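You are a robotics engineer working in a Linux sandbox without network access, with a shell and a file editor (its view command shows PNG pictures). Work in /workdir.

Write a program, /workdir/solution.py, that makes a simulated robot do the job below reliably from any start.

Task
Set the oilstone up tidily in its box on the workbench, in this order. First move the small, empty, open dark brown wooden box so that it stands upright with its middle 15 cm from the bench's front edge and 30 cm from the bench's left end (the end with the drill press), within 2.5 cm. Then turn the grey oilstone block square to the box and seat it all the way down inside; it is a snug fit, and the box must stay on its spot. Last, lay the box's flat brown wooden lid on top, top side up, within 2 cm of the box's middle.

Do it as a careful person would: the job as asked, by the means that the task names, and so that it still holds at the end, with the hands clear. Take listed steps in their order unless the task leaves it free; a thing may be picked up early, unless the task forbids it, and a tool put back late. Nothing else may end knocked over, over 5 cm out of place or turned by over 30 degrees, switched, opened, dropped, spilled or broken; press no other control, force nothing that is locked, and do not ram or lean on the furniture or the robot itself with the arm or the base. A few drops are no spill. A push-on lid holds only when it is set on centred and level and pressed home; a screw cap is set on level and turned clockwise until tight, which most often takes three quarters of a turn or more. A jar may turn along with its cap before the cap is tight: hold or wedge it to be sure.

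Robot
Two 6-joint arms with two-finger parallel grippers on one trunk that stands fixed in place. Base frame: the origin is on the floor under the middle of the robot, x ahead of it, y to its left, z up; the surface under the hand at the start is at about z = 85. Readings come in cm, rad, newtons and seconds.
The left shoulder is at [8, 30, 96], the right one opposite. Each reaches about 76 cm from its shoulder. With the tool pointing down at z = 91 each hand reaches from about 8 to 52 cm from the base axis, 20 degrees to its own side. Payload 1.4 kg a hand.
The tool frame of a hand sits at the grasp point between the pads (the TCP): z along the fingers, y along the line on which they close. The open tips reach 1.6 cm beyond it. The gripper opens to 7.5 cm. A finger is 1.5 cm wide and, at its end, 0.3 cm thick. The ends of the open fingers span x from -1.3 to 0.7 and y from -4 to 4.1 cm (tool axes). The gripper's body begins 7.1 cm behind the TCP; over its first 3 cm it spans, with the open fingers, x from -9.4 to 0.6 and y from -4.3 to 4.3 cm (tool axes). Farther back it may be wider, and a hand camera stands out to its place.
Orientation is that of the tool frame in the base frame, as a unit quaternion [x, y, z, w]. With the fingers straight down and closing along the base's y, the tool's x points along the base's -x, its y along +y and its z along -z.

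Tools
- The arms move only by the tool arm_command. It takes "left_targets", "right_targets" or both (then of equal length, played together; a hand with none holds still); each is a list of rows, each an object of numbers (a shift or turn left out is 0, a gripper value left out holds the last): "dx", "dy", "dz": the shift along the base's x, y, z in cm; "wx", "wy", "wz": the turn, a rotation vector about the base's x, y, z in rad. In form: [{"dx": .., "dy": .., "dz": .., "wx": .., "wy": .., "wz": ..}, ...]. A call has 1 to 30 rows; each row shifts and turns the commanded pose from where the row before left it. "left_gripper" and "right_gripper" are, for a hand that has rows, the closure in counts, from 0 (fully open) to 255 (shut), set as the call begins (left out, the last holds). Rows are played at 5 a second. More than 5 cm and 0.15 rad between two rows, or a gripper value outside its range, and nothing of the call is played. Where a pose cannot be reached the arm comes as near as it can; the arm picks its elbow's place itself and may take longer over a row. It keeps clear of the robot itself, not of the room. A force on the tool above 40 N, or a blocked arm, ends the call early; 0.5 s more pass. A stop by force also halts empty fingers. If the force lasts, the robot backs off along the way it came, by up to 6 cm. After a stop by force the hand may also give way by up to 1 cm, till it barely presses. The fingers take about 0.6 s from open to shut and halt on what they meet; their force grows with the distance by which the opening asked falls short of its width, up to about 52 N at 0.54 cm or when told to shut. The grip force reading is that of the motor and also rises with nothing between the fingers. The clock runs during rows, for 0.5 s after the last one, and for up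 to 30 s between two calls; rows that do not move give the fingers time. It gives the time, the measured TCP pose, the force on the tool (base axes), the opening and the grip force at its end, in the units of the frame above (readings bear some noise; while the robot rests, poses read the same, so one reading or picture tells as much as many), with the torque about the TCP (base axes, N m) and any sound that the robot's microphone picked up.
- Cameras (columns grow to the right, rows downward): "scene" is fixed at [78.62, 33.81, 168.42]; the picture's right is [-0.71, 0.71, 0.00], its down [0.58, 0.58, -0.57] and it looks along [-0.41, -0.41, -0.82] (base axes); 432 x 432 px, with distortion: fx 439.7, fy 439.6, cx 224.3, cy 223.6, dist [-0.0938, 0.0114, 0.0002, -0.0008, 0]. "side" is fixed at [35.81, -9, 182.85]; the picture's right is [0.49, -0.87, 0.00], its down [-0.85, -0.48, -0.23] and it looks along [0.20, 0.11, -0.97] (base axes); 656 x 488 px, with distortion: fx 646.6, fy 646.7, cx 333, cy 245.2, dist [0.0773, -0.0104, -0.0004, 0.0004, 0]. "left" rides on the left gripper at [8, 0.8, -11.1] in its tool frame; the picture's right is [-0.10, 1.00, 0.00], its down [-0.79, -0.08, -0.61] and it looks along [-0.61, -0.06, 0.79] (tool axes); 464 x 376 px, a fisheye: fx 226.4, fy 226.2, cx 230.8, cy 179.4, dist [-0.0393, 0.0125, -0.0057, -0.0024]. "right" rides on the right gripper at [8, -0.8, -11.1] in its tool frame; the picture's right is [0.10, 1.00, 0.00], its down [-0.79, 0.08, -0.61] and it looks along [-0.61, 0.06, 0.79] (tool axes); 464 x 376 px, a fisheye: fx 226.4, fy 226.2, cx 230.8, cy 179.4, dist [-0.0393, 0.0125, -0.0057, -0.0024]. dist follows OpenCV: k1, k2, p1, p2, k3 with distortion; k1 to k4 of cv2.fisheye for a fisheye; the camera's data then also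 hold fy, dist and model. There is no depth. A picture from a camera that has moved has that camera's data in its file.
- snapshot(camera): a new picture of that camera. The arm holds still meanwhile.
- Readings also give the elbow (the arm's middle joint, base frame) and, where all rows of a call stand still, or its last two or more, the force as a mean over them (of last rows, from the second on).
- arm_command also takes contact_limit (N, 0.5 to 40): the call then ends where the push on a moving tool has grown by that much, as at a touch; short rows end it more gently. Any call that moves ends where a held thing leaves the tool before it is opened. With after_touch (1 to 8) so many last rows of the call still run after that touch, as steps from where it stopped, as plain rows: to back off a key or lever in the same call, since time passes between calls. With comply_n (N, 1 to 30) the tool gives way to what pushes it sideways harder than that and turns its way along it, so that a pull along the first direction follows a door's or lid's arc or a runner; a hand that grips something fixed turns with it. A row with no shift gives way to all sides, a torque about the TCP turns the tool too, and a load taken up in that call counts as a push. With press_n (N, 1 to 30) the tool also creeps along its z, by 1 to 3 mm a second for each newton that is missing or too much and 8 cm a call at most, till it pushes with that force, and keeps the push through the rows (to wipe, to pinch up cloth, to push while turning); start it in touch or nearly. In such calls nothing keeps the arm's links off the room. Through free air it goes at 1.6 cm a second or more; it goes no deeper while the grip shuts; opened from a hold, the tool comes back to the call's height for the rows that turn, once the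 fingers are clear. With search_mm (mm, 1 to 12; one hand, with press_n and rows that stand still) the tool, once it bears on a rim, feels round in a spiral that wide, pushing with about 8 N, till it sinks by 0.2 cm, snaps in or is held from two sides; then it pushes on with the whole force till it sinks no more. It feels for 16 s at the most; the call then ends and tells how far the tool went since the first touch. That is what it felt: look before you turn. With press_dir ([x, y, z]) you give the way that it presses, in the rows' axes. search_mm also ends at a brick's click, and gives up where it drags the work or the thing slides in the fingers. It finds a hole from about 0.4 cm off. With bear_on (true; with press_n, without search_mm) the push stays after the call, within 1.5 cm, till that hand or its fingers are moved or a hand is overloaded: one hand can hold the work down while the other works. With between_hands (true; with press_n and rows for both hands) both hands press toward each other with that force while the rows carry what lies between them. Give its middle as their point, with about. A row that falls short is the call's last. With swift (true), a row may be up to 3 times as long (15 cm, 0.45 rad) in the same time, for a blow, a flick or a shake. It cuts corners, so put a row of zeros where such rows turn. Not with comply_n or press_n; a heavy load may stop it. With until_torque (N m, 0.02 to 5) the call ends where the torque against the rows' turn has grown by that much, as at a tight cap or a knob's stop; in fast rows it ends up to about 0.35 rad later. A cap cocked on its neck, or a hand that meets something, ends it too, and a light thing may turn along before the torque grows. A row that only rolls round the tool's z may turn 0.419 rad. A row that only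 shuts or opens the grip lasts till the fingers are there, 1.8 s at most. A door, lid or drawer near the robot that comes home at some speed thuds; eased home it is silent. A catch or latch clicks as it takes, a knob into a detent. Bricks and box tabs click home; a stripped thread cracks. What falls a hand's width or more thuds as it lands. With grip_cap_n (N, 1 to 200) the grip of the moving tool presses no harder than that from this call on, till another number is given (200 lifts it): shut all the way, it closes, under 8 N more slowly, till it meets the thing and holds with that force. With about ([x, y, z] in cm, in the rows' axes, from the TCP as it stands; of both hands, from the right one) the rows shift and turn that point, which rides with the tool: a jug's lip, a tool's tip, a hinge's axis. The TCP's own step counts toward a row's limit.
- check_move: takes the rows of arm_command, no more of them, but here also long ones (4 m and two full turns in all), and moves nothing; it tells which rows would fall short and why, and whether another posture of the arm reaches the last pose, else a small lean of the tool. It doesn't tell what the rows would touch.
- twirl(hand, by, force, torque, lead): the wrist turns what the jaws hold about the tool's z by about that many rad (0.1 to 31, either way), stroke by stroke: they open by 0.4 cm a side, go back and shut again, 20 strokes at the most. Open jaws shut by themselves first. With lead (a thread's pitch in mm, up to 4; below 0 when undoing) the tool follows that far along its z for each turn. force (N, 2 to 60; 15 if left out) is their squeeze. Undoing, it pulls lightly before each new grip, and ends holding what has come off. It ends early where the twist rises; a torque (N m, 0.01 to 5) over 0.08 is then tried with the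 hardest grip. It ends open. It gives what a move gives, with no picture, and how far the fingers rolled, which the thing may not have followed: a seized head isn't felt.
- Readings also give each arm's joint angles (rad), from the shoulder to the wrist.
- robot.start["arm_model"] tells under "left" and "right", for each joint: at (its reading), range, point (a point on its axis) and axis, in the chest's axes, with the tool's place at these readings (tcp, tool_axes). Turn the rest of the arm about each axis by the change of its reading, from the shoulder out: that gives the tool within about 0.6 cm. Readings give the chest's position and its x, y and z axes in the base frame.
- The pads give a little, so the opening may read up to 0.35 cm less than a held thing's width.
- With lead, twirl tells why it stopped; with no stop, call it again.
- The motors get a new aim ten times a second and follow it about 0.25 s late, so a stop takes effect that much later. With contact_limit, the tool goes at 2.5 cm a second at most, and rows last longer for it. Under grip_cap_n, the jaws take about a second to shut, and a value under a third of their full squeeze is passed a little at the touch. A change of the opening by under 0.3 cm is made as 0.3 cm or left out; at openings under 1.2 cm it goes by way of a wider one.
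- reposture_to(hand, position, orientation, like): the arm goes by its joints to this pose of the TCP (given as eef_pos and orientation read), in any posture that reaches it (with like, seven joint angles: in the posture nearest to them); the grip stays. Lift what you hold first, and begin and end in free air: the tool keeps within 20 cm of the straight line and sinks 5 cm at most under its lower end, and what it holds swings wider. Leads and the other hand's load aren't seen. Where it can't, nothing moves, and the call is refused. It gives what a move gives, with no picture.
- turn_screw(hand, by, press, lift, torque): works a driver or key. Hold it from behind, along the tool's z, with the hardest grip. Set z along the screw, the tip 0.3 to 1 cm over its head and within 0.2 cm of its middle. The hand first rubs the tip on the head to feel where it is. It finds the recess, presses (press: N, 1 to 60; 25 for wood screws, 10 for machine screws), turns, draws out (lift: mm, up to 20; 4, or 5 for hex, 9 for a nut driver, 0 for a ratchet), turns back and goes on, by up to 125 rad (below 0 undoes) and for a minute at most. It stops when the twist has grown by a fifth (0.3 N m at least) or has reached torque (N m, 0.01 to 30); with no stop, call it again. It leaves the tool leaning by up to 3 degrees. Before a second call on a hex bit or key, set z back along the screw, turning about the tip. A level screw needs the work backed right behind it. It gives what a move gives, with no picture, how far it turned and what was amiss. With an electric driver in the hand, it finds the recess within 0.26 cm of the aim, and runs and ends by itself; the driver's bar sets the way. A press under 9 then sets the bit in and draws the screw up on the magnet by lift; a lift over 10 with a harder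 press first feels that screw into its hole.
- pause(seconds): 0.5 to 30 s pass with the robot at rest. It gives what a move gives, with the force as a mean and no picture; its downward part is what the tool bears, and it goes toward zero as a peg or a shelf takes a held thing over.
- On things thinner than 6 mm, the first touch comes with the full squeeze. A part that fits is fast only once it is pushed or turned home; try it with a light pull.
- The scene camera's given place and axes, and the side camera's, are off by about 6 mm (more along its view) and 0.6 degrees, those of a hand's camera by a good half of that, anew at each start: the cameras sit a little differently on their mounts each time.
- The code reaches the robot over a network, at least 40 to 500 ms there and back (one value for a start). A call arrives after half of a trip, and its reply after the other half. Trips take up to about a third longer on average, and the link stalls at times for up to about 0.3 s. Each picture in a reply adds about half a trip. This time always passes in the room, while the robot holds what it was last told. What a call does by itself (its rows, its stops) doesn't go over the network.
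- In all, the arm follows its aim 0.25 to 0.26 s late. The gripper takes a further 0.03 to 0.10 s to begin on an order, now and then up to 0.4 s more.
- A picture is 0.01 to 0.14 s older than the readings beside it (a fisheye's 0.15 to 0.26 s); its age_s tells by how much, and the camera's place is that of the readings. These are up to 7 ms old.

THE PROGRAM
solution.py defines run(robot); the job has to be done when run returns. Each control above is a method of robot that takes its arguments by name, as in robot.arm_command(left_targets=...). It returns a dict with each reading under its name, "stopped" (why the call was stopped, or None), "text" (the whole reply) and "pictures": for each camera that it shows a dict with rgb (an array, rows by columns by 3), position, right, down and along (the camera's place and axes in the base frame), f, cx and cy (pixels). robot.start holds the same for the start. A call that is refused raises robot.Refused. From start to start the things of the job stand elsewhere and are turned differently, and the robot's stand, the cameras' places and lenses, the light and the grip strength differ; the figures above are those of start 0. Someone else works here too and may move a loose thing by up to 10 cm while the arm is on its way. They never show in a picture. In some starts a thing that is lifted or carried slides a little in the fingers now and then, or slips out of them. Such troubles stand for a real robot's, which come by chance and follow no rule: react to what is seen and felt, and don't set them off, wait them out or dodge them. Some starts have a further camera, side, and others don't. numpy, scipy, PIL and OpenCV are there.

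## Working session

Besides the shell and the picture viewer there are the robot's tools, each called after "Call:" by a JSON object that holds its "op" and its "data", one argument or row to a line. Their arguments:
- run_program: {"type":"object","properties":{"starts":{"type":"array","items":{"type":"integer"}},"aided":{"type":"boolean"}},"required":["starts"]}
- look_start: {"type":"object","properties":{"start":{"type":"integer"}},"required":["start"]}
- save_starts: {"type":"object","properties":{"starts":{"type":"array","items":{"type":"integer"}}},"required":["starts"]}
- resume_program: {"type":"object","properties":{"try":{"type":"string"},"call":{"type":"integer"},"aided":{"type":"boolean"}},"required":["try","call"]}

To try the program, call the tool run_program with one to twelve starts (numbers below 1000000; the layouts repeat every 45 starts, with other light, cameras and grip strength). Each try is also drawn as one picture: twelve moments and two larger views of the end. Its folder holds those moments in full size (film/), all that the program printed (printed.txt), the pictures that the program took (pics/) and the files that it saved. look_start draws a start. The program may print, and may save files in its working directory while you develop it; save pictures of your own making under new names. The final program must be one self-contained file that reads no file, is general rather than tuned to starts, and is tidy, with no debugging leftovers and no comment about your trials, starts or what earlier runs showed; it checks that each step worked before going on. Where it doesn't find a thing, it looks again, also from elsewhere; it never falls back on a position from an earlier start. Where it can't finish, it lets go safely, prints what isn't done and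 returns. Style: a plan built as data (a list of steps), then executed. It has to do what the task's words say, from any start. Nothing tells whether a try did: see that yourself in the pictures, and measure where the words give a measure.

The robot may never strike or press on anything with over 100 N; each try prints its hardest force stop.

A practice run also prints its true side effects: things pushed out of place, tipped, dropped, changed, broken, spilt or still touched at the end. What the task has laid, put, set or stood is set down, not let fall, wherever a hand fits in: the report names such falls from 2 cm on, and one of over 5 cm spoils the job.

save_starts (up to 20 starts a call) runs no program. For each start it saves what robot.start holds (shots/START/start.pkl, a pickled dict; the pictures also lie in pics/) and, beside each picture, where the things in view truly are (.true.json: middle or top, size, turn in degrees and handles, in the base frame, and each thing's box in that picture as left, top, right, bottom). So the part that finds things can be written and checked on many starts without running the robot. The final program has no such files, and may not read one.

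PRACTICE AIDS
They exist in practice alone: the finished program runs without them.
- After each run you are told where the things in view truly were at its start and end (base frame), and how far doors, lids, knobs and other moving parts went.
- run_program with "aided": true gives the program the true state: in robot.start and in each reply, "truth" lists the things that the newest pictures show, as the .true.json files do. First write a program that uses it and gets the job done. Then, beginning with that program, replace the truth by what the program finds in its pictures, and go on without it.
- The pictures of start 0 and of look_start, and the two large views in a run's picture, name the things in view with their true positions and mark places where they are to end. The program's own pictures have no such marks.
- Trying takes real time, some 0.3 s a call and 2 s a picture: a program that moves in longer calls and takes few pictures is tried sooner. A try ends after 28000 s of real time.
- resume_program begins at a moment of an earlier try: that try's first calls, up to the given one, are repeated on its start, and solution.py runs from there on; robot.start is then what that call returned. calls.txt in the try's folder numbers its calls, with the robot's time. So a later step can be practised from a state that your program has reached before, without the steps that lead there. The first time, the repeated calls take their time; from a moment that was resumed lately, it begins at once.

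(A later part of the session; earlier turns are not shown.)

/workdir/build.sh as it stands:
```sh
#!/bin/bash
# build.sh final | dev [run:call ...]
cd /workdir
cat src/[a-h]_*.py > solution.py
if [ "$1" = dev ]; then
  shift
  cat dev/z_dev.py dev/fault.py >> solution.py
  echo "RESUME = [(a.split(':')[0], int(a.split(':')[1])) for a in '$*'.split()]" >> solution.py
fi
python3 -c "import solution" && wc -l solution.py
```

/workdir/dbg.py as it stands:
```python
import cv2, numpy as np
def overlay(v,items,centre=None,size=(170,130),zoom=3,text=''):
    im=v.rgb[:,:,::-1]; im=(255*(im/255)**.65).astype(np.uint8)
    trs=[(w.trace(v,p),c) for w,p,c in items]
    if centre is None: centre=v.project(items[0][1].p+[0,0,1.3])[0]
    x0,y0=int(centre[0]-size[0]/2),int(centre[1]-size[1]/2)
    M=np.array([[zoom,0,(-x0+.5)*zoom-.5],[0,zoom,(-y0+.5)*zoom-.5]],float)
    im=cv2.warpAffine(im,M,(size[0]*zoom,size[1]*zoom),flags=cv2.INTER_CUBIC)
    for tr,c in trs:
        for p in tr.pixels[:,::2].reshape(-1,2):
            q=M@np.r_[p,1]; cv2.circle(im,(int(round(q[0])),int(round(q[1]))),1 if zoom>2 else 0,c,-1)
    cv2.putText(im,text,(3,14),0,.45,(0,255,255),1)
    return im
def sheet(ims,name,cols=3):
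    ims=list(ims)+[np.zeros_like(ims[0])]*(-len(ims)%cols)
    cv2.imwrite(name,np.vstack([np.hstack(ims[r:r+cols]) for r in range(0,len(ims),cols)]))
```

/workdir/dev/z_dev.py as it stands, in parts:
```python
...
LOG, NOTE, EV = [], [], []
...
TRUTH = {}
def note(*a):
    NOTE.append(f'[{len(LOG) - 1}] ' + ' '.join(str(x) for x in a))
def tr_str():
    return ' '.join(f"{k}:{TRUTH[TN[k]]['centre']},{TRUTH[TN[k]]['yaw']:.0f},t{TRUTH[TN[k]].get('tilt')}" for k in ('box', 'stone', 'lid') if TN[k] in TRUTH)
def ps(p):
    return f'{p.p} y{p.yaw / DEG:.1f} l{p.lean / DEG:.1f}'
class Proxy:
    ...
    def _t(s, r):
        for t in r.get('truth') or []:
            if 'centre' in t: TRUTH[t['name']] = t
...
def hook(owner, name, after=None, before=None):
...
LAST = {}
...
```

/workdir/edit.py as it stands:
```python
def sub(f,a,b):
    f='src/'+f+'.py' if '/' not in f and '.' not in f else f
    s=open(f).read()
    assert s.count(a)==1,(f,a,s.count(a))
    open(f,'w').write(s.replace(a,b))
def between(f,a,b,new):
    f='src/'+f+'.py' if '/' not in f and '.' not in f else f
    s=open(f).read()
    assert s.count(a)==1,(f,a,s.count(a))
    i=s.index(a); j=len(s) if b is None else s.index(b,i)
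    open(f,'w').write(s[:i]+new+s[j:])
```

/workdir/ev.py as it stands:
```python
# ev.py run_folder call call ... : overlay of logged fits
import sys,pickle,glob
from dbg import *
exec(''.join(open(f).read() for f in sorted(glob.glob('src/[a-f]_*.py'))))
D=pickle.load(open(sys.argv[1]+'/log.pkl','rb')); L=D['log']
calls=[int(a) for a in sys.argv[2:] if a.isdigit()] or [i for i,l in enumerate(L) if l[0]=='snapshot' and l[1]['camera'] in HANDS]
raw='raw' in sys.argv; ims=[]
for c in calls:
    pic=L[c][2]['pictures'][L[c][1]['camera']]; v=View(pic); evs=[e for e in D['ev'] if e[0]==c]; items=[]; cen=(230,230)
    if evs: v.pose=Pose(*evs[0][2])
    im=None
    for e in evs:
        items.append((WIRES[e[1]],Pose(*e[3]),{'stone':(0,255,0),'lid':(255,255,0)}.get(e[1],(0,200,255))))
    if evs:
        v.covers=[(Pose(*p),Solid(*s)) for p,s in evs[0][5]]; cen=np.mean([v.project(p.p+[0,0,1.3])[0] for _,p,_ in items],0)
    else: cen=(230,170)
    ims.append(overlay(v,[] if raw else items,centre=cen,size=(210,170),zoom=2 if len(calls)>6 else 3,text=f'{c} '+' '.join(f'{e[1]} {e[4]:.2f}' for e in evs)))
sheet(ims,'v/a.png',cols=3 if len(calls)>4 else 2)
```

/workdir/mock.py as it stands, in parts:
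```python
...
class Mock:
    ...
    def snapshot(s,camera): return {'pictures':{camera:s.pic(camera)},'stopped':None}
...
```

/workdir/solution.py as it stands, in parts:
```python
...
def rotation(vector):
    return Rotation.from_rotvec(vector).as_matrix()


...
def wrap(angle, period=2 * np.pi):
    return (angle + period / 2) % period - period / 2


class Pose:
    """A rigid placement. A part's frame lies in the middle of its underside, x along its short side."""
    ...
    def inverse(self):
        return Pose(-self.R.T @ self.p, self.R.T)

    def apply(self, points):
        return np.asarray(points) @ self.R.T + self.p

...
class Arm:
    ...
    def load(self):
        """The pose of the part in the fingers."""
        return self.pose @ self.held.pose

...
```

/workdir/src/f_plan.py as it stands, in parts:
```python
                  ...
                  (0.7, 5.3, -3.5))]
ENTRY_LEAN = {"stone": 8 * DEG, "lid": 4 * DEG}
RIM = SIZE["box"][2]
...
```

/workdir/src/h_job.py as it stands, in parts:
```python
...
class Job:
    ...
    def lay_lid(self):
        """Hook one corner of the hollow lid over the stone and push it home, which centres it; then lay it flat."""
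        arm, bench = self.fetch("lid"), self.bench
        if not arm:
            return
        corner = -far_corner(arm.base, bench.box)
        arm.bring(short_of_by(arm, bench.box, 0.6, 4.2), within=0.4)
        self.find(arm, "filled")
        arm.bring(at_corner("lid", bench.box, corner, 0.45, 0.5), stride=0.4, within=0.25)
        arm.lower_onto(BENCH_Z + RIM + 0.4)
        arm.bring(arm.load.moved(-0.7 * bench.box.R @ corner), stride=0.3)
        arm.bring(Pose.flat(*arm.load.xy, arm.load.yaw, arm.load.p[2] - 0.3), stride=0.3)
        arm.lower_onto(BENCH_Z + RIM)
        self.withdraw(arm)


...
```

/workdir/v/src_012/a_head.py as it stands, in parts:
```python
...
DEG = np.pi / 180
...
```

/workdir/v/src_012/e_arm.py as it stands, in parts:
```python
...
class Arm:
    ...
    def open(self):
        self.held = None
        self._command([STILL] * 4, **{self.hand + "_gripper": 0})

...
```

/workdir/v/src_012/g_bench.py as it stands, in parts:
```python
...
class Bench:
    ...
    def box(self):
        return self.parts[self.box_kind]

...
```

Call:
{"op": "resume_program", "data": {
  "try": "012_start5",
  "call": 94,
  "aided": true
}}

```text
start 5: the program ran to its end; ended at 205 s after 21 calls; force stops 0; side effects: none; picture: runs/013_start5/film.png
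truly, at the start (base frame, cm): oilstone box middle [57.5, -3.6, 86.3], turned -83.0 degrees; workbench left end top [53.0, 21.0, 85.0], turned -90.0 degrees; oilstone middle [59.3, 36.7, 86.3], turned 55.0 degrees; oilstone box top [57.5, -3.6, 85.5], turned -83.0 degrees; oilstone box lid middle [48.4, -25.4, 85.5], turned 60.0 degrees; needle file middle [66.7, -36.5, 85.1], turned -86.0 degrees; lid blank middle [68.0, -26.0, 85.5], turned -90.0 degrees; lid blank middle [69.5, -21.5, 85.5], turned -90.0 degrees; raw lid casting middle [68.0, -16.5, 85.7], turned -90.0 degrees; safety goggles middle [75.0, 30.0, 88.7], turned -75.0 degrees; silicone lid mould middle [73.0, -35.0, 86.6], turned -90.0 degrees; raw lid casting middle [69.5, -12.5, 85.7], turned -90.0 degrees; stirring stick middle [75.0, -16.5, 85.1], turned -82.0 degrees; red marking pen middle [73.7, -47.4, 85.3], turned 136.0 degrees; mixing cup middle [71.0, -7.5, 87.4], turned -90.0 degrees; kitchen scale tare button middle [69.5, 2.5, 86.9], slid to -0.0 (shut 0.0, open 0.2)
truly, at the end (base frame, cm): oilstone box middle [55.7, 13.9, 86.3], turned -37.0 degrees; workbench left end top [53.0, 21.0, 85.0], turned -90.0 degrees; oilstone middle [55.7, 14.0, 86.8], turned -37.0 degrees; oilstone box top [55.7, 13.9, 85.5], turned -37.0 degrees; oilstone box lid middle [55.7, 14.7, 88.6], turned 143.0 degrees
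truly, parts that move: kitchen scale tare button slides from 0 (shut) to 2 (open) mm: -0 at the start, -0 to -0 on the way, -0 at the end; drill press switch turns from -24 (shut) to 24 (open) degrees: -24 at the start, -24 to -24 on the way, -24 at the end; drill chuck turns from 0 (shut) to 360 (open) degrees: 0 at the start, 0 to 0 on the way, 0 at the end; drill quill slides from 0 (shut) to 34 (open) mm: -0 at the start, -0 to -0 on the way, -0 at the end; drill feed lever turns from 0 (shut) to 80 (open) degrees: -0 at the start, -0 to -0 on the way, -0 at the end; disc sander switch turns from -24 (shut) to 24 (open) degrees: -24 at the start, -24 to -24 on the way, -24 at the end
resumes 012_start5 94 0.06
The oilstone is set up in its box.
calls 116
```

Call:
{"op": "resume_program", "data": {
  "try": "012_start6",
  "call": 86,
  "aided": true
}}

```text
start 6: the program ran to its end; ended at 193 s after 18 calls; force stops 0; side effects: none; picture: runs/014_start6/film.png
truly, at the start (base frame, cm): oilstone box middle [57.0, -0.7, 86.3], turned -60.0 degrees; workbench left end top [53.0, 11.0, 85.0], turned -90.0 degrees; oilstone middle [49.4, 15.8, 86.3], turned -55.0 degrees; oilstone box top [57.0, -0.7, 85.5], turned -60.0 degrees; oilstone box lid middle [49.2, -21.4, 85.5], turned -48.0 degrees; raw lid casting middle [68.0, -26.5, 85.7], turned -90.0 degrees; lid blank middle [68.0, -36.0, 85.5], turned -90.0 degrees; lid blank middle [69.5, -31.5, 85.5], turned -90.0 degrees; raw lid casting middle [69.5, -22.5, 85.7], turned -90.0 degrees; needle file middle [66.7, -46.5, 85.1], turned -86.0 degrees; safety goggles middle [75.0, 20.0, 88.7], turned -75.0 degrees; mixing cup middle [71.0, -17.5, 87.4], turned -90.0 degrees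; stirring stick middle [75.0, -26.5, 85.1], turned -82.0 degrees; silicone lid mould middle [73.0, -45.0, 86.6], turned -90.0 degrees; kitchen scale tare button middle [69.5, -7.5, 86.9], slid to -0.0 (shut 0.0, open 0.2); part-a resin bottle middle [81.5, -35.0, 90.6], turned -80.0 degrees
truly, at the end (base frame, cm): oilstone box middle [55.5, 3.2, 86.3], turned -35.0 degrees; workbench left end top [53.0, 11.0, 85.0], turned -90.0 degrees; oilstone middle [55.6, 3.2, 86.8], turned -35.0 degrees; oilstone box top [55.5, 3.2, 85.5], turned -35.0 degrees; oilstone box lid middle [55.7, 3.3, 88.2], turned -35.0 degrees
truly, parts that move: kitchen scale tare button slides from 0 (shut) to 2 (open) mm: -0 at the start, -0 to -0 on the way, -0 at the end; drill press switch turns from -24 (shut) to 24 (open) degrees: -24 at the start, -24 to -24 on the way, -24 at the end; drill chuck turns from 0 (shut) to 360 (open) degrees: 0 at the start, 0 to 0 on the way, 0 at the end; drill feed lever turns from 0 (shut) to 80 (open) degrees: -0 at the start, -0 to -0 on the way, -0 at the end; drill quill slides from 0 (shut) to 34 (open) mm: -0 at the start, -0 to -0 on the way, -0 at the end; disc sander switch turns from -24 (shut) to 24 (open) degrees: -24 at the start, -24 to -24 on the way, -24 at the end
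resumes 012_start6 86 0.05
The oilstone is set up in its box.
calls 105
```

```bash
cd /workdir && awk '{n=substr($1,2)+0; if(n>=91&&n<=112) print}' runs/013_start5/notes.txt | cut -c1-200; echo;  awk '{n=substr($1,2)+0; if(n>=86&&n<=101) print}' runs/014_start6/notes.txt | cut -c1-200; python3 ev.py runs/013_start5 91 95
```

```text
[91]   snap right box:[55.3, 13.6, 86.3],-39,t0 stone:[55.2, 13.6, 86.8],-39,t0 lid:[59.7, 6.3, 89.0],142,t2
[91] LOAD lid sc 0.68 d [0. 0. 0.] rot [0. 0. 0.] at [59.52  6.97 88.7 ] y140.5 l0.4
[91] SIGHT right filled sc 0.73 d [-0.51  0.43  0.39] rot [ 0.2  1.2 -1.7] off [ 0.24 -0.03  0.03] slant [-1.7 -1.5 -0. ]
[92]   cmd r [0.   0.   0.67] [-0.  0.  0.]  -> [59.34, 6.1, 90.75] F [1.0, 1.3, -1.8] op 5.97  t 153.3
[92]    miss [-0.02  0.03  0.  ] [-0.1  0.1 -0.2]
[93]   cmd r [-4.79  6.8   0.11] [ 0.4  1.1 -2. ]  -> [54.85, 13.01, 91.83] F [-4.4, -3.7, -1.5] op 5.97  t 156.3
[94]   cmd r [-0.3  -0.11 -0.97] [-0.5  1.1 -0.2]  -> [54.7, 13.01, 90.62] F [-2.3, -2.4, 1.8] op 5.97  t 157.9
[94]    miss [-0.15 -0.11  0.24] [ 0.  -0.   0.3]
[95]   snap right box:[55.3, 13.6, 86.3],-39,t0 stone:[55.2, 13.6, 86.8],-39,t0 lid:[54.9, 13.3, 89.4],140,t1
[95] LOAD lid sc 0.66 d [0. 0. 0.] rot [0. 0. 0.] at [55.24 13.53 88.88] y138.4 l0.2
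[95] SIGHT right filled sc 0.69 d [-0.22 -0.15 -0.02] rot [-1.4  1.9  1.6] off [ 0.28 -0.01  0.01] slant [-0.3 -3.3 -0.1]
[96]   cmd r [-0.52  0.15 -0.28] [-0.7 -4.   1.9]  -> [54.11, 13.14, 89.86] F [6.7, 5.4, 0.8] op 5.97  t 172.2
[97]   cmd r [-0.02  0.1   0.4 ] [ 0.2 -0.4  0.2]  -> [53.99, 13.17, 89.87] F [6.1, 4.9, -1.1] op 5.97  t 173.8
[98]   cmd r [0.1  0.07 0.39] [ 0.3 -0.3  0. ]  -> [54.19, 13.41, 90.82] F [-1.4, -1.7, -1.9] op 5.97  t 175.4
[99]   cmd r [-0.1  -0.17 -0.56] [-0.2  0.4 -0.3]  -> [54.13, 13.31, 90.36] F [4.9, 3.4, 0.0] op 5.97  t 177.1
[99]    miss [-0.04 -0.07 -0.1 ] [ 0.   0.3 -0.1]
[99] LOWER gap 0.64
[100]   cmd r [ 0.   0.  -0.4] [0. 0. 0.]  -> [54.05, 13.27, 89.74] F [-1.6, -1.2, 1.4] op 5.97  t 178.7
[101]   cmd r [ 0.04  0.02 -0.4 ] [0. 0. 0.]  -> [54.12, 13.38, 89.68] F [0.5, -0.8, 2.4] op 5.97  t 180.3
[101] LOWERED [-0.01  0.07 -0.68] load [54.97 13.87 88.07] y140.4 l6.4
[102]   cmd r [0.99 0.09 0.  ] [ 0.  0. -0.]  -> [54.96, 13.63, 89.69] F [-6.9, -5.6, 0.9] op 5.97  t 182.3
[103]   cmd r [ 0.2   0.03 -0.23] [-1.   6.8  0.1]  -> [55.48, 13.91, 89.81] F [-5.2, -3.8, 0.9] op 5.97  t 185.3
[103] LOWER gap 0.44
[104]   cmd r [ 0.   0.  -0.4] [0. 0. 0.]  -> [55.65, 13.99, 89.83] F [3.7, 4.2, 2.0] op 5.97  t 186.9
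[105]   cmd r [-0.09 -0.04 -0.4 ] [0. 0. 0.]  -> [55.67, 14.0, 89.81] F [5.7, 5.2, 4.4] op 5.97  t 188.5
[105] LOWERED [0.19 0.09 0.  ] load [56.36 14.5  88.15] y141.0 l1.5
[106]   cmd r [0.27 0.27 0.73] [ 0.6 -0.9  0.1]  -> [55.66, 14.04, 90.02] F [-4.1, -3.3, -2.0] op 5.97  t 190.1
[107]   cmd r [0. 0. 0.] [0. 0. 0.] 0 -> [55.66, 14.06, 90.04] F [-3.0, -1.1, 0.7] op 7.48  t 191.7
[108]   cmd r [-0.46 -0.52  3.  ] [ 0. -0. -0.]  -> [55.41, 13.55, 92.84] F [3.3, 4.7, -0.3] op 7.48  t 193.7
[108]    miss [-0.06  0.12  0.2 ] [ 0.1 -0.1  0.1]
[109]   cmd r [-1.55 -1.96  3.5 ] [0. 0. 0.]  -> [54.0, 11.78, 96.82] F [6.3, 5.3, 0.2] op 7.48  t 195.5
[110]   cmd r [-6.05 -4.47 -1.83] [-13.5  11.5  -9.4]  -> [47.91, 7.23, 94.84] F [6.0, 4.7, 0.4] op 7.48  t 197.3
[110]    miss [0.04 0.08 0.15] [ 0.2 -0.1 -0.5]
[111]   snap right box:[55.7, 13.9, 86.3],-37,t0 stone:[55.7, 14.0, 86.8],-37,t0 lid:[55.7, 14.7, 88.6],143,t6
[111] SEATED lid True whole 0.61 part 0.61 [-0.04 -0.32  2.58] y0.3 l2.3 tint [-0.23 -0.45 -0.07]
[112]   cmd r [-0.34 -0.3   1.13] [-0.  0. -0.]  -> [47.45, 6.76, 95.88] F [0.6, 0.8, -1.8] op 7.48  t 199.4
[112]    miss [0.07 0.23 0.11] [ 0.4 -0.3  0.3]

[86]   cmd r [-5.03  6.92 -0.01] [ 1.4 -0.3 -3.8]  -> [54.89, 2.94, 91.23] F [-2.1, -2.1, -1.3] op 5.97  t 147.5
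[86]    miss [-0.03  0.04  0.04] [ 0.3 -0.   0.1]
[87]   snap right box:[55.2, 2.9, 86.3],-35,t0 stone:[55.2, 2.8, 86.8],-36,t0 lid:[55.3, 2.7, 89.5],-36,t1
[87] LOAD lid sc 0.63 d [0. 0. 0.] rot [0. 0. 0.] at [54.98  2.6  89.29] y141.4 l0.1
[87] SIGHT right filled sc 0.69 d [-0.39 -0.36  0.21] rot [-2.7  2.   0.1] off [-0.1  -0.71 -0.41] slant [ 0.3 -2.2 -0. ]
[88]   cmd r [-0.76  0.29 -0.44] [-2.1 -3.6  0.1]  -> [54.21, 3.26, 90.84] F [6.3, 2.9, 0.4] op 5.97  t 163.5
[88]    miss [0.01 0.02 0.08] [ 0.4  0.  -0.2]
[88] LOWER gap 0.46
[89]   cmd r [ 0.   0.  -0.4] [0. 0. 0.]  -> [54.32, 3.39, 90.53] F [4.2, 2.0, 3.1] op 5.97  t 165.2
[90]   cmd r [-0.05 -0.06 -0.4 ] [0. 0. 0.]  -> [54.38, 3.39, 90.33] F [2.1, 1.3, 3.2] op 5.97  t 167.0
[91]   cmd r [-0.09 -0.06 -0.4 ] [0. 0. 0.]  -> [54.41, 3.42, 90.43] F [6.2, 4.5, 1.6] op 5.97  t 168.6
[91] LOWERED [ 0.2   0.16 -0.41] load [54.81  3.14 88.16] y141.6 l6.7
[92]   cmd r [0.98 0.11 0.  ] [-0. -0. -0.]  -> [55.06, 3.37, 90.33] F [-12.6, -6.8, -1.8] op 5.97  t 170.7
[93]   cmd r [ 0.2   0.02 -0.26] [-0.6  6.  -0. ]  -> [55.3, 3.42, 90.11] F [-7.0, -3.1, -1.1] op 5.97  t 173.6
[93] LOWER gap 0.09
[94]   cmd r [ 0.   0.  -0.4] [0. 0. 0.]  -> [55.44, 3.55, 90.05] F [-1.2, -0.3, 2.7] op 5.97  t 175.3
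[94] LOWERED [ 0.14  0.13 -0.06] load [55.63  3.26 87.73] y141.8 l0.6
[95]   cmd r [0.1  0.13 0.77] [ 0.3 -0.6  0.1]  -> [55.41, 3.59, 90.2] F [-2.7, -1.1, -1.5] op 5.97  t 176.9
[96]   cmd r [0. 0. 0.] [0. 0. 0.] 0 -> [55.55, 3.63, 90.5] F [-4.7, -3.0, -1.1] op 7.47  t 178.6
[97]   cmd r [-0.31 -0.39  3.  ] [-0. -0. -0.]  -> [55.53, 3.44, 94.32] F [0.7, 1.1, -0.6] op 7.47  t 180.7
[97]    miss [-0.29 -0.2  -0.82] [-0.4  0.9 -0. ]
[98]   cmd r [-1.56 -1.95  3.5 ] [ 0. -0.  0.]  -> [54.14, 1.54, 97.5] F [5.7, 4.1, 1.3] op 7.47  t 182.6
[99]   cmd r [-1.29  0.57 -2.09] [ -4.7   5.1 -17.2]  -> [52.66, 1.91, 94.72] F [-4.9, -4.7, -2.0] op 7.47  t 184.4
[99]    miss [0.19 0.2  0.69] [ 0.  -1.2 -0.1]
[100]   snap right box:[55.5, 3.2, 86.3],-35,t0 stone:[55.6, 3.2, 86.8],-35,t0 lid:[55.7, 3.3, 88.2],-35,t0
[100] SEATED lid True whole 0.75 part 0.75 [-0.1  -0.13  2.6 ] y1.6 l1.2 tint [-0.67 -0.51 -0.1 ]
[101]   cmd r [-0.55 -0.37  1.67] [-0.  0.  0.]  -> [52.12, 1.51, 96.18] F [-0.2, 0.0, -1.7] op 7.47  t 186.6
[101]    miss [0.06 0.   0.23] [ 0.4 -0.3  0.3]
```

View /workdir/v/a.png

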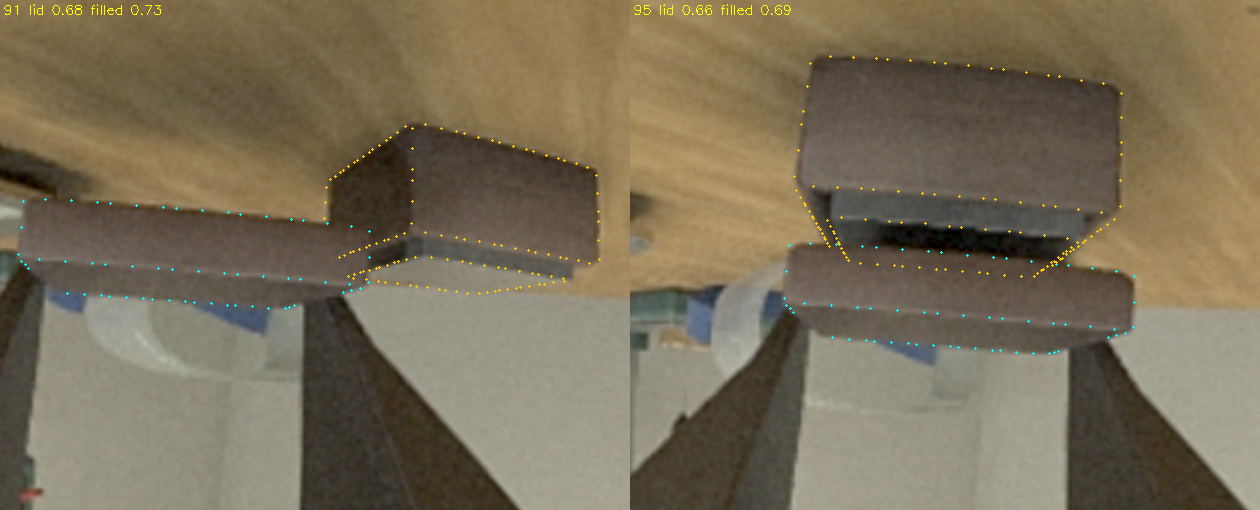

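```bash
cd /workdir && cat > dev/fault.py <<'E'
def _trace_truth(r, arm, *a, **k):
    P = arm.robot
    if len(LOG) > P.upto + 1 and (arm.held or LAST.get('was')):
        LAST['was'] = bool(arm.held)
        P._t(P.r.snapshot(camera='side')); note('      TRUTH', tr_str(), ps(arm.load) if arm.held else '')
hook(Arm, '_command', _trace_truth)
E
./build.sh dev 012_start5:94 012_start6:86 012_start3:142 012_start1:154 012_start0:98 012_start2:103 012_start7:88 012_start8:93
```

```text
1472 solution.py
```

Call:
{"op": "resume_program", "data": {
  "try": "012_start5",
  "call": 94,
  "aided": true
}}

```text
start 5: the program ran to its end; ended at 203 s after 29 calls; force stops 0; side effects: none; picture: runs/015_start5/film.png
truly, at the start (base frame, cm): oilstone box middle [57.5, -3.6, 86.3], turned -83.0 degrees; workbench left end top [53.0, 21.0, 85.0], turned -90.0 degrees; oilstone middle [59.3, 36.7, 86.3], turned 55.0 degrees; oilstone box top [57.5, -3.6, 85.5], turned -83.0 degrees; oilstone box lid middle [48.4, -25.4, 85.5], turned 60.0 degrees; needle file middle [66.7, -36.5, 85.1], turned -86.0 degrees; lid blank middle [68.0, -26.0, 85.5], turned -90.0 degrees; lid blank middle [69.5, -21.5, 85.5], turned -90.0 degrees; raw lid casting middle [68.0, -16.5, 85.7], turned -90.0 degrees; safety goggles middle [75.0, 30.0, 88.7], turned -75.0 degrees; silicone lid mould middle [73.0, -35.0, 86.6], turned -90.0 degrees; raw lid casting middle [69.5, -12.5, 85.7], turned -90.0 degrees; stirring stick middle [75.0, -16.5, 85.1], turned -82.0 degrees; red marking pen middle [73.7, -47.4, 85.3], turned 136.0 degrees; mixing cup middle [71.0, -7.5, 87.4], turned -90.0 degrees; kitchen scale tare button middle [69.5, 2.5, 86.9], slid to -0.0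 (shut 0.0, open 0.2)
truly, at the end (base frame, cm): oilstone box middle [55.3, 13.6, 86.3], turned -39.0 degrees; workbench left end top [53.0, 21.0, 85.0], turned -90.0 degrees; oilstone middle [55.3, 13.7, 86.8], turned -39.0 degrees; oilstone box top [55.3, 13.6, 85.5], turned -39.0 degrees; oilstone box lid middle [55.3, 14.6, 88.6], turned 144.0 degrees
truly, parts that move: kitchen scale tare button slides from 0 (shut) to 2 (open) mm: -0 at the start, -0 to -0 on the way, -0 at the end
resumes 012_start5 94 0.06
The oilstone is set up in its box.
calls 114
```

```bash
cd /workdir && awk '{n=substr($1,2)+0; if(n>=95&&n<=112) print}' runs/015_start5/notes.txt | cut -c1-200
```

```text
[95]   snap right box:[55.3, 13.6, 86.3],-39,t0 stone:[55.2, 13.6, 86.8],-39,t0 lid:[54.9, 13.3, 89.4],140,t1
[95] LOAD lid sc 0.69 d [0. 0. 0.] rot [0. 0. 0.] at [55.24 13.53 88.88] y138.4 l0.2
[95] SIGHT right filled sc 0.68 d [-0.23 -0.17 -0.04] rot [-1.7  2.2  1.6] off [ 0.26 -0.03  0.02] slant [ 0.1 -3.7 -0.1]
[96]   cmd r [-0.49  0.17 -0.29] [-1.1 -3.6  1.9]  -> [54.23, 13.08, 89.87] F [6.3, 5.0, 0.7] op 5.97  t 172.8
[96]       TRUTH box:[55.3, 13.6, 86.3],-39,t0 stone:[55.2, 13.6, 86.8],-39,t0 lid:[54.6, 13.4, 88.7],142,t4 [55.03 13.54 88.25] y139.9 l5.4
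[97]   cmd r [-0.11  0.19  0.38] [ 0.  -0.3  0.3]  -> [53.97, 13.33, 90.18] F [1.1, 0.5, -2.3] op 5.97  t 174.5
[97]       TRUTH box:[55.3, 13.6, 86.3],-39,t0 stone:[55.2, 13.6, 86.8],-39,t0 lid:[54.3, 13.6, 89.0],142,t4 [54.77 13.78 88.56] y140.4 l5.5
[97]    miss [ 0.15 -0.06  0.07] [ 0.4 -0.1 -0.2]
[97] LOWER gap 0.46
[98]   cmd r [ 0.   0.  -0.4] [0. 0. 0.]  -> [53.97, 13.38, 89.88] F [-1.2, -1.4, 1.1] op 5.97  t 176.3
[98]       TRUTH box:[55.3, 13.6, 86.3],-39,t0 stone:[55.2, 13.6, 86.8],-39,t0 lid:[54.3, 13.7, 88.8],142,t4 [54.78 13.83 88.26] y140.5 l5.9
[99]   cmd r [ 0.   -0.03 -0.4 ] [0. 0. 0.]  -> [54.06, 13.42, 89.78] F [4.3, 3.0, 2.8] op 5.97  t 178.0
[99]       TRUTH box:[55.3, 13.6, 86.3],-39,t0 stone:[55.2, 13.6, 86.8],-39,t0 lid:[54.4, 13.8, 88.7],142,t4 [54.87 13.87 88.17] y140.6 l6.0
[99] LOWERED [ 0.09  0.09 -0.4 ] load [54.87 13.87 88.17] y140.6 l6.0
[100]   cmd r [0.99 0.09 0.  ] [-0.  0.  0.]  -> [54.71, 13.59, 89.67] F [-8.0, -5.6, -0.2] op 5.97  t 180.2
[100]       TRUTH box:[55.3, 13.6, 86.3],-39,t0 stone:[55.2, 13.7, 86.8],-39,t0 lid:[54.8, 14.1, 88.6],143,t4 [55.5  14.03 88.05] y140.7 l5.4
[101]   cmd r [ 0.16 -0.01 -0.26] [ 0.4  5.4 -0. ]  -> [55.03, 13.6, 89.86] F [-6.4, -4.3, 0.1] op 5.97  t 182.9
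[101]       TRUTH box:[55.3, 13.6, 86.3],-39,t0 stone:[55.3, 13.7, 86.8],-39,t0 lid:[55.1, 14.2, 88.7],143,t1 [55.69 14.06 88.21] y141.0 l1.0
[101] LOWER gap 0.51
[102]   cmd r [ 0.   0.  -0.4] [0. 0. 0.]  -> [55.18, 13.7, 89.91] F [-0.2, 0.7, -0.9] op 5.97  t 184.7
[102]       TRUTH box:[55.3, 13.6, 86.3],-39,t0 stone:[55.3, 13.7, 86.8],-39,t0 lid:[55.3, 14.3, 88.7],143,t1 [55.84 14.18 88.26] y141.3 l1.2
[103]   cmd r [-0.07 -0.05 -0.4 ] [0. 0. 0.]  -> [55.29, 13.79, 89.88] F [5.6, 5.3, 1.3] op 5.97  t 186.4
[103]       TRUTH box:[55.3, 13.6, 86.3],-39,t0 stone:[55.3, 13.7, 86.8],-39,t0 lid:[55.4, 14.4, 88.7],143,t0 [55.96 14.28 88.24] y141.2 l2.0
[103] LOWERED [0.26 0.19 0.02] load [55.96 14.28 88.24] y141.2 l2.0
[104]   cmd r [0.19 0.28 0.11] [ 0.1 -0.4  0.4]  -> [55.25, 13.89, 89.88] F [-9.6, -8.0, -2.0] op 5.97  t 187.6
[104]       TRUTH box:[55.3, 13.6, 86.3],-39,t0 stone:[55.3, 13.7, 86.8],-39,t0 lid:[55.4, 14.4, 88.7],143,t0 [55.93 14.38 88.24] y141.3 l2.1
[105]   cmd r [0. 0. 0.] [0. 0. 0.] 0 -> [55.25, 13.89, 89.92] F [-0.9, 0.3, 0.9] op 7.48  t 189.3
[105]       TRUTH box:[55.3, 13.6, 86.3],-39,t0 stone:[55.3, 13.7, 86.8],-39,t0 lid:[55.3, 14.6, 88.6],144,t11 
[106]   cmd r [-0.31 -0.39  3.  ] [-0.  0.  0.]  -> [55.01, 13.5, 92.62] F [0.2, 1.4, -2.2] op 7.48  t 191.4
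[106]    miss [-0.07 -0.    0.3 ] [ 0.2 -0.3  0. ]
[107]   cmd r [-1.55 -1.96  3.5 ] [0. 0. 0.]  -> [53.7, 11.71, 96.72] F [6.2, 6.1, 1.8] op 7.48  t 193.2
[108]   cmd r [-5.73 -4.38 -1.74] [-13.9  12.   -9.5]  -> [47.81, 7.19, 94.79] F [-2.5, -3.8, -1.9] op 7.48  t 195.3
[108]    miss [0.16 0.14 0.19] [ 0.4 -0.2 -0.1]
[109]   snap right box:[55.3, 13.6, 86.3],-39,t0 stone:[55.3, 13.7, 86.8],-39,t0 lid:[55.3, 14.6, 88.6],144,t11
[109] SEATED lid True whole 0.52 part 0.56 [0.08 0.04 2.69] y-3.2 l2.3 tint [-0.28 -0.43 -0.07]
[110]   cmd r [-0.35 -0.31  1.18] [ 0. -0.  0.]  -> [47.38, 6.85, 95.87] F [5.6, 4.2, -0.2] op 7.48  t 197.5
[110]    miss [0.06 0.03 0.11] [ 0.2 -0.3 -0.1]
[111]   cmd r [-26.38 -39.85   4.13] [-13.4  29.  -39.9]  -> [21.49, -32.99, 100.76] F [2.1, -0.1, 2.6] op 7.48  t 202.3
[111]    miss [-0.49 -0.01 -0.76] [0.1 1.5 0.7]
[112]   snap scene box:[55.3, 13.6, 86.3],-39,t0 stone:[55.3, 13.7, 86.8],-39,t0 lid:[55.3, 14.6, 88.6],144,t11
[112] REPORT scene front None corner None closed [55.3 14.3] 56 0.47;
```

```bash
cd /workdir && python3 - <<'E'
from edit import *
sub('f_plan','"lid": 4 * DEG','"lid": 5 * DEG')
sub('h_job','corner, 0.45, 0.5)','corner, 0.3, 0.4)')
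sub('h_job','-0.7 * bench.box.R','-1.2 * bench.box.R')
E
./build.sh dev 012_start5:94 012_start6:86 012_start3:142 012_start1:154 012_start0:98 012_start2:103 012_start7:88 012_start8:93
cat > lt.sh <<'E'
#!/bin/bash
# lid trace: lid - box in truth
for r in "$@"; do echo "== $r"; python3 - $r <<'P'
import sys,re,numpy as np
first=None
for l in open(f'/workdir/runs/{sys.argv[1]}/notes.txt'):
    if 'cmd' in l: cmd=re.sub(r'\s+',' ',l.split('->')[0])
    if 'TRUTH' in l:
        m={k:(np.array(eval(p)),float(y),t) for k,p,y,t in re.findall(r'(\w+):(\[[^]]*\]),(-?\d+),t(\w+)',l)}
        b,s,d=m['box'],m['stone'],m['lid']; first=b[0] if first is None else first
        a=np.radians(b[1]); R=np.array([[np.cos(a),np.sin(a)],[-np.sin(a),np.cos(a)]])
        print(f'{cmd:62s} box',(b[0]-first)[:2].round(1),'lid-stone',(R@(d[0]-s[0])[:2]).round(1),d[0][2],'yaw',(d[1]-b[1]+90)%180-90,'t',d[2])
P
done
E
chmod +x lt.sh
```

```text
1472 solution.py
```

Call:
{"op": "resume_program", "data": {
  "try": "012_start5",
  "call": 94,
  "aided": true
}}

```text
start 5: the program ran to its end; ended at 208 s after 29 calls; force stops 0; side effects: none; picture: runs/016_start5/film.png
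truly, at the start (base frame, cm): oilstone box middle [57.5, -3.6, 86.3], turned -83.0 degrees; workbench left end top [53.0, 21.0, 85.0], turned -90.0 degrees; oilstone middle [59.3, 36.7, 86.3], turned 55.0 degrees; oilstone box top [57.5, -3.6, 85.5], turned -83.0 degrees; oilstone box lid middle [48.4, -25.4, 85.5], turned 60.0 degrees; needle file middle [66.7, -36.5, 85.1], turned -86.0 degrees; lid blank middle [68.0, -26.0, 85.5], turned -90.0 degrees; lid blank middle [69.5, -21.5, 85.5], turned -90.0 degrees; raw lid casting middle [68.0, -16.5, 85.7], turned -90.0 degrees; safety goggles middle [75.0, 30.0, 88.7], turned -75.0 degrees; silicone lid mould middle [73.0, -35.0, 86.6], turned -90.0 degrees; raw lid casting middle [69.5, -12.5, 85.7], turned -90.0 degrees; stirring stick middle [75.0, -16.5, 85.1], turned -82.0 degrees; red marking pen middle [73.7, -47.4, 85.3], turned 136.0 degrees; mixing cup middle [71.0, -7.5, 87.4], turned -90.0 degrees; kitchen scale tare button middle [69.5, 2.5, 86.9], slid to -0.0 (shut 0.0, open 0.2)
truly, at the end (base frame, cm): oilstone box middle [55.7, 13.9, 86.3], turned -38.0 degrees; workbench left end top [53.0, 21.0, 85.0], turned -90.0 degrees; oilstone box top [55.7, 13.9, 85.5], turned -38.0 degrees; oilstone box lid middle [55.7, 14.0, 88.2], turned 142.0 degrees
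truly, parts that move: kitchen scale tare button slides from 0 (shut) to 2 (open) mm: -0 at the start, -0 to -0 on the way, -0 at the end
resumes 012_start5 94 0.06
The oilstone is set up in its box.
calls 114
```

Call:
{"op": "resume_program", "data": {
  "try": "012_start3",
  "call": 142,
  "aided": true
}}

```text
start 3: the program ran to its end; ended at 314 s after 26 calls; force stops 0; side effects: none; picture: runs/017_start3/film.png
truly, at the start (base frame, cm): oilstone box middle [61.1, -7.4, 86.3], turned 51.0 degrees; workbench left end top [58.0, 21.0, 85.0], turned -90.0 degrees; oilstone middle [48.8, 13.3, 86.3], turned 22.0 degrees; oilstone box top [61.1, -7.4, 85.5], turned 51.0 degrees; oilstone box lid middle [60.5, -30.4, 85.5], turned 111.0 degrees; needle file middle [71.7, -36.5, 85.1], turned -86.0 degrees; lid blank middle [73.0, -26.0, 85.5], turned -90.0 degrees; lid blank middle [74.5, -21.5, 85.5], turned -90.0 degrees; raw lid casting middle [73.0, -16.5, 85.7], turned -90.0 degrees; safety goggles middle [80.0, 30.0, 88.7], turned -75.0 degrees; silicone lid mould middle [78.0, -35.0, 86.6], turned -90.0 degrees; raw lid casting middle [74.5, -12.5, 85.7], turned -90.0 degrees; stirring stick middle [80.0, -16.5, 85.1], turned -82.0 degrees; mixing cup middle [76.0, -7.5, 87.4], turned -90.0 degrees; red marking pen middle [78.7, -47.4, 85.3], turned 136.0 degrees; kitchen scale tare button middle [74.5, 2.5, 86.9], slid to -0.0 (shut 0.0, open 0.2)
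truly, at the end (base frame, cm): oilstone box middle [60.6, 13.6, 86.3], turned 60.0 degrees; workbench left end top [58.0, 21.0, 85.0], turned -90.0 degrees; oilstone middle [60.7, 13.6, 86.8], turned 60.0 degrees; oilstone box top [60.6, 13.6, 85.5], turned 60.0 degrees; oilstone box lid middle [61.1, 13.7, 88.7], turned 60.0 degrees
truly, parts that move: kitchen scale tare button slides from 0 (shut) to 2 (open) mm: -0 at the start, -0 to -0 on the way, -0 at the end; drill press switch turns from -24 (shut) to 24 (open) degrees: -24 at the start, -24 to -24 on the way, -24 at the end; drill feed lever turns from 0 (shut) to 80 (open) degrees: -0 at the start, -0 to -0 on the way, -0 at the end
resumes 012_start3 142 0.06
Setback: the stone has left the fingers
The oilstone is set up in its box.
calls 160
```

Call:
{"op": "resume_program", "data": {
  "try": "012_start1",
  "call": 154,
  "aided": true
}}

```text
start 1: the program ran to its end; ended at 314 s after 28 calls; force stops 0; side effects: none; picture: runs/018_start1/film.png
truly, at the start (base frame, cm): oilstone box middle [68.1, -9.7, 86.3], turned -47.0 degrees; workbench left end top [58.0, 21.0, 85.0], turned -90.0 degrees; oilstone middle [49.0, 30.7, 86.3], turned -150.0 degrees; oilstone box top [68.1, -9.7, 85.5], turned -47.0 degrees; oilstone box lid middle [57.1, -24.4, 85.5], turned -58.0 degrees; needle file middle [71.7, -36.5, 85.1], turned -86.0 degrees; lid blank middle [73.0, -26.0, 85.5], turned -90.0 degrees; lid blank middle [74.5, -21.5, 85.5], turned -90.0 degrees; raw lid casting middle [73.0, -16.5, 85.7], turned -90.0 degrees; safety goggles middle [80.0, 30.0, 88.7], turned -75.0 degrees; silicone lid mould middle [78.0, -35.0, 86.6], turned -90.0 degrees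; raw lid casting middle [74.5, -12.5, 85.7], turned -90.0 degrees; stirring stick middle [80.0, -16.5, 85.1], turned -82.0 degrees; red marking pen middle [78.7, -47.4, 85.3], turned 136.0 degrees; mixing cup middle [76.0, -7.5, 87.4], turned -90.0 degrees; kitchen scale tare button middle [74.5, 2.5, 86.9], slid to -0.0 (shut 0.0, open 0.2)
truly, at the end (base frame, cm): oilstone box middle [61.4, 12.5, 86.3], turned -18.0 degrees; workbench left end top [58.0, 21.0, 85.0], turned -90.0 degrees; oilstone box top [61.4, 12.5, 85.5], turned -18.0 degrees; oilstone box lid middle [61.6, 12.6, 88.2], turned -19.0 degrees
truly, parts that move: kitchen scale tare button slides from 0 (shut) to 2 (open) mm: -0 at the start, -0 to -0 on the way, -0 at the end; drill press switch turns from -24 (shut) to 24 (open) degrees: -24 at the start, -24 to -24 on the way, -24 at the end; drill chuck turns from 0 (shut) to 360 (open) degrees: 0 at the start, 0 to 0 on the way, 0 at the end; drill feed lever turns from 0 (shut) to 80 (open) degrees: -0 at the start, -0 to -0 on the way, -0 at the end
resumes 012_start1 154 0.05
Setback: the box has left the fingers
Setback: the box has left the fingers
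The oilstone is set up in its box.
calls 173
```

```bash
cd /workdir && ./lt.sh 016_start5 017_start3 018_start1
```

```text
== 016_start5
[96] cmd r [-0.32 0.18 -0.26] [-1.1 -5.1 1.7]                  box [0. 0.] lid-stone [-0.3 -0.5] 88.7 yaw 1.0 t 5
[97] cmd r [-0.08 0.13 0.38] [ 0.2 -0.4 0. ]                   box [0. 0.] lid-stone [-0.5 -0.4] 88.7 yaw 1.0 t 5
[98] cmd r [0.04 0. 0.36] [ 0.3 -0.3 -0.3]                     box [0. 0.] lid-stone [-0.5 -0.5] 88.8 yaw 0.0 t 5
[99] cmd r [ 0. 0. -0.4] [0. 0. 0.]                            box [0. 0.] lid-stone [-0.5 -0.4] 88.7 yaw 0.0 t 6
[100] cmd r [-0. -0.05 -0.4 ] [0. 0. 0.]                       box [0. 0.] lid-stone [-0.4 -0.3] 88.7 yaw 0.0 t 6
[101] cmd r [1.69 0.15 0. ] [-0. 0. -0.]                       box [0.4 0.3] lid-stone [-0.2  0.1] 88.6 yaw 0.0 t 5
[102] cmd r [-0.11 -0.26 -0.24] [-0.1 6.6 -0. ]                box [0.4 0.3] lid-stone [-0.  -0.1] 88.4 yaw 0.0 t 2
[103] cmd r [ 0. 0. -0.4] [0. 0. 0.]                           box [0.4 0.3] lid-stone [-0.  -0.1] 88.4 yaw 0.0 t 2
[104] cmd r [0.12 0.28 0.81] [ 0.2 -0.8 0. ]                   box [0.4 0.3] lid-stone [-0.1  0.1] 88.6 yaw 0.0 t 1
[105] cmd r [0. 0. 0.] [0. 0. 0.] 0                            box [0.4 0.3] lid-stone [0. 0.] 88.2 yaw 0.0 t 0
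== 017_start3
[144] cmd l [-0.04 -0.63 -1.19] [ 3.3 -6.4 1.4]                box [0. 0.] lid-stone [-0.2  0.6] 88.9 yaw 2.0 t 8
[145] cmd l [ 0. 0. -0.4] [0. 0. 0.]                           box [0. 0.] lid-stone [-0.3  0.5] 88.9 yaw 2.0 t 8
[146] cmd l [-0.01 0.05 -0.4 ] [0. 0. 0.]                      box [0.1 0. ] lid-stone [-0.3  0.5] 88.8 yaw 2.0 t 8
[147] cmd l [1.63 0.47 0. ] [-0. -0. -0.]                      box [0.7 0. ] lid-stone [-0.1 -0. ] 89.1 yaw 0.0 t 8
[148] cmd l [ 0.2 0.05 -0.25] [-1.6 6.4 0.1]                   box [0.7 0. ] lid-stone [ 0.2 -0.1] 88.8 yaw 0.0 t 1
[149] cmd l [ 0. 0. -0.4] [0. 0. 0.]                           box [0.7 0. ] lid-stone [ 0.3 -0.3] 88.7 yaw 0.0 t 1
[150] cmd l [-0.08 0.01 -0.4 ] [0. 0. 0.]                      box [ 0.8 -0.1] lid-stone [ 0.3 -0.3] 88.8 yaw 0.0 t 2
[151] cmd l [ 0.28 -0.08 0.95] [-0.3 -0.5 -0.3]                box [ 0.8 -0.1] lid-stone [ 0.2 -0.2] 88.9 yaw 0.0 t 2
[152] cmd l [0. 0. 0.] [0. 0. 0.] 0                            box [ 0.8 -0.1] lid-stone [ 0.3 -0.3] 88.7 yaw 0.0 t 6
== 018_start1
[156] cmd l [-0.36 -0.45 -0.7 ] [ 2.9 -5.8 0.1]                box [0. 0.] lid-stone [-0.6  0. ] 88.7 yaw -1.0 t 7
[157] cmd l [ 0.03 -0.16 0.29] [-0.2 -0.5 -0.2]                box [0. 0.] lid-stone [-0.6 -0.1] 89.0 yaw -1.0 t 7
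[158] cmd l [ 0. 0. -0.4] [0. 0. 0.]                           box [0. 0.] lid-stone [-0.6 -0.1] 88.9 yaw -1.0 t 7
[159] cmd l [ 0.02 0.04 -0.4 ] [0. 0. 0.]                      box [0. 0.] lid-stone [-0.5 -0.1] 88.7 yaw -1.0 t 7
[160] cmd l [-0.03 0.05 -0.4 ] [0. 0. 0.]                      box [0.1 0. ] lid-stone [-0.5 -0.1] 88.7 yaw -1.0 t 6
[161] cmd l [1.55 0.69 0. ] [ 0. 0. -0.]                       box [0.5 0. ] lid-stone [0. 0.] 88.7 yaw -1.0 t 6
[162] cmd l [ 0.22 0.07 -0.23] [-2.2 6.7 0. ]                  box [0.6 0. ] lid-stone [0.2 0.2] 88.3 yaw 0.0 t 2
[163] cmd l [ 0. 0. -0.4] [0. 0. 0.]                           box [0.8 0. ] lid-stone [0.2 0.2] 88.3 yaw 0.0 t 1
[164] cmd l [ 0.09 -0.06 0.43] [-0. -0.5 -0.1]                 box [0.9 0. ] lid-stone [0.1 0.1] 88.3 yaw 0.0 t 1
[165] cmd l [0. 0. 0.] [0. 0. 0.] 0                            box [0.9 0. ] lid-stone [0.1 0.1] 88.2 yaw -1.0 t 0
```

```bash
cd /workdir && cat > t25.py <<'E'
# lid relative to box, from the fits in one picture, against the truth
import sys,glob,pickle,numpy as np
import solution as S
from solution import Pose,DEG
out=[]
for pat in sys.argv[1:]:
  for d in sorted(glob.glob(pat)):
    L=pickle.load(open(d+'/log.pkl','rb')); ev=L['ev']; T={}
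    truth={}
    for i,(n,k,r) in enumerate(L['log']):
        for t in r.get('truth') or []:
            if 'centre' in t: T[t['name']]=t
        truth[i]=dict(T)
    lid=None
    for j,(i,kind,vp,fp,sc,cov) in enumerate(ev):
        if kind=='filled':
            lidpose=Pose(*cov[3][0]); box=Pose(*fp); rel=box.inverse()@lidpose; cam=Pose(*vp)
            if np.linalg.norm(rel.xy)>3: continue
            t=truth[i]; b,l=t['oilstone box'],t['oilstone box lid']
            mid=rel.apply((0,0,.55)); dy=S.wrap(box.yaw-b['yaw']*DEG,np.pi/2); R=S.rotation((box.yaw-dy)*S.UP)
            true=np.array(l['centre'])-(*b['centre'][:2],85.03); err=R@mid-true
            f=(box.p-cam.p)*(1,1,0); el=np.arctan2(cam.p[2]-88,np.linalg.norm(f)); f/=np.linalg.norm(f); s=np.cross(S.UP,f)
            e=[err@f,err@s,err[2]]; out.append(e)
            print(d,i,'elev %.0f'%(el/DEG),'err fwd/side/up',np.round(e,2),'yaw err %.1f'%(S.wrap(rel.yaw-(l['yaw']-b['yaw'])*DEG,np.pi)/DEG),'true',np.round([true@f,true@s,true[2]-3.25],2),'sc %.2f'%sc)
out=np.array(out); print(out.mean(0),out.std(0))
E
OMP_NUM_THREADS=1 python3 t25.py 'runs/011*' 'runs/012*'
```

```text
runs/011_start11 93 elev 19 err fwd/side/up [ 0.08 -0.04  0.11] yaw err 0.8 true [-0.67  0.24  1.42] sc 0.68
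runs/011_start15 91 elev 15 err fwd/side/up [ 0.02 -0.01  0.13] yaw err 0.1 true [-0.84  0.11  1.22] sc 0.72
runs/011_start17 91 elev 21 err fwd/side/up [0.03 0.16 0.15] yaw err -0.6 true [0.14 0.03 1.52] sc 0.72
runs/011_start24 118 elev 18 err fwd/side/up [-0.21 -0.04  0.21] yaw err -0.9 true [-0.69 -0.13  0.92] sc 0.74
runs/011_start4 179 elev 14 err fwd/side/up [ 0.08 -0.03  0.08] yaw err -0.9 true [-0.39  0.14  1.52] sc 0.62
runs/011_start9 94 elev 17 err fwd/side/up [-0.24 -0.04  0.2 ] yaw err -0.5 true [-0.9   0.04  1.22] sc 0.66
runs/012_start0 99 elev 23 err fwd/side/up [-0.05 -0.    0.06] yaw err 0.6 true [-0.76  0.18  1.22] sc 0.74
runs/012_start1 155 elev 29 err fwd/side/up [ 0.06 -0.07  0.09] yaw err 0.5 true [-0.32 -0.03  1.72] sc 0.74
runs/012_start2 104 elev 22 err fwd/side/up [ 0.04 -0.    0.1 ] yaw err 0.6 true [-1.    0.02  1.02] sc 0.66
runs/012_start3 143 elev 29 err fwd/side/up [-0.04  0.03  0.17] yaw err -0.9 true [-0.75 -0.13  1.92] sc 0.67
runs/012_start5 95 elev 14 err fwd/side/up [ 0.13 -0.07  0.07] yaw err -1.0 true [-0.42  0.06  1.22] sc 0.65
runs/012_start6 87 elev 26 err fwd/side/up [-0.12  0.01  0.18] yaw err 1.6 true [-0.2  -0.25  1.12] sc 0.68
runs/012_start7 89 elev 24 err fwd/side/up [0.15 0.05 0.01] yaw err 0.5 true [-0.4   0.36  1.52] sc 0.73
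runs/012_start8 94 elev 14 err fwd/side/up [ 0.08 -0.04 -0.08] yaw err -1.6 true [-0.55 -0.43  0.82] sc 0.70
[ 0.   -0.01  0.11] [0.12 0.06 0.08]
```

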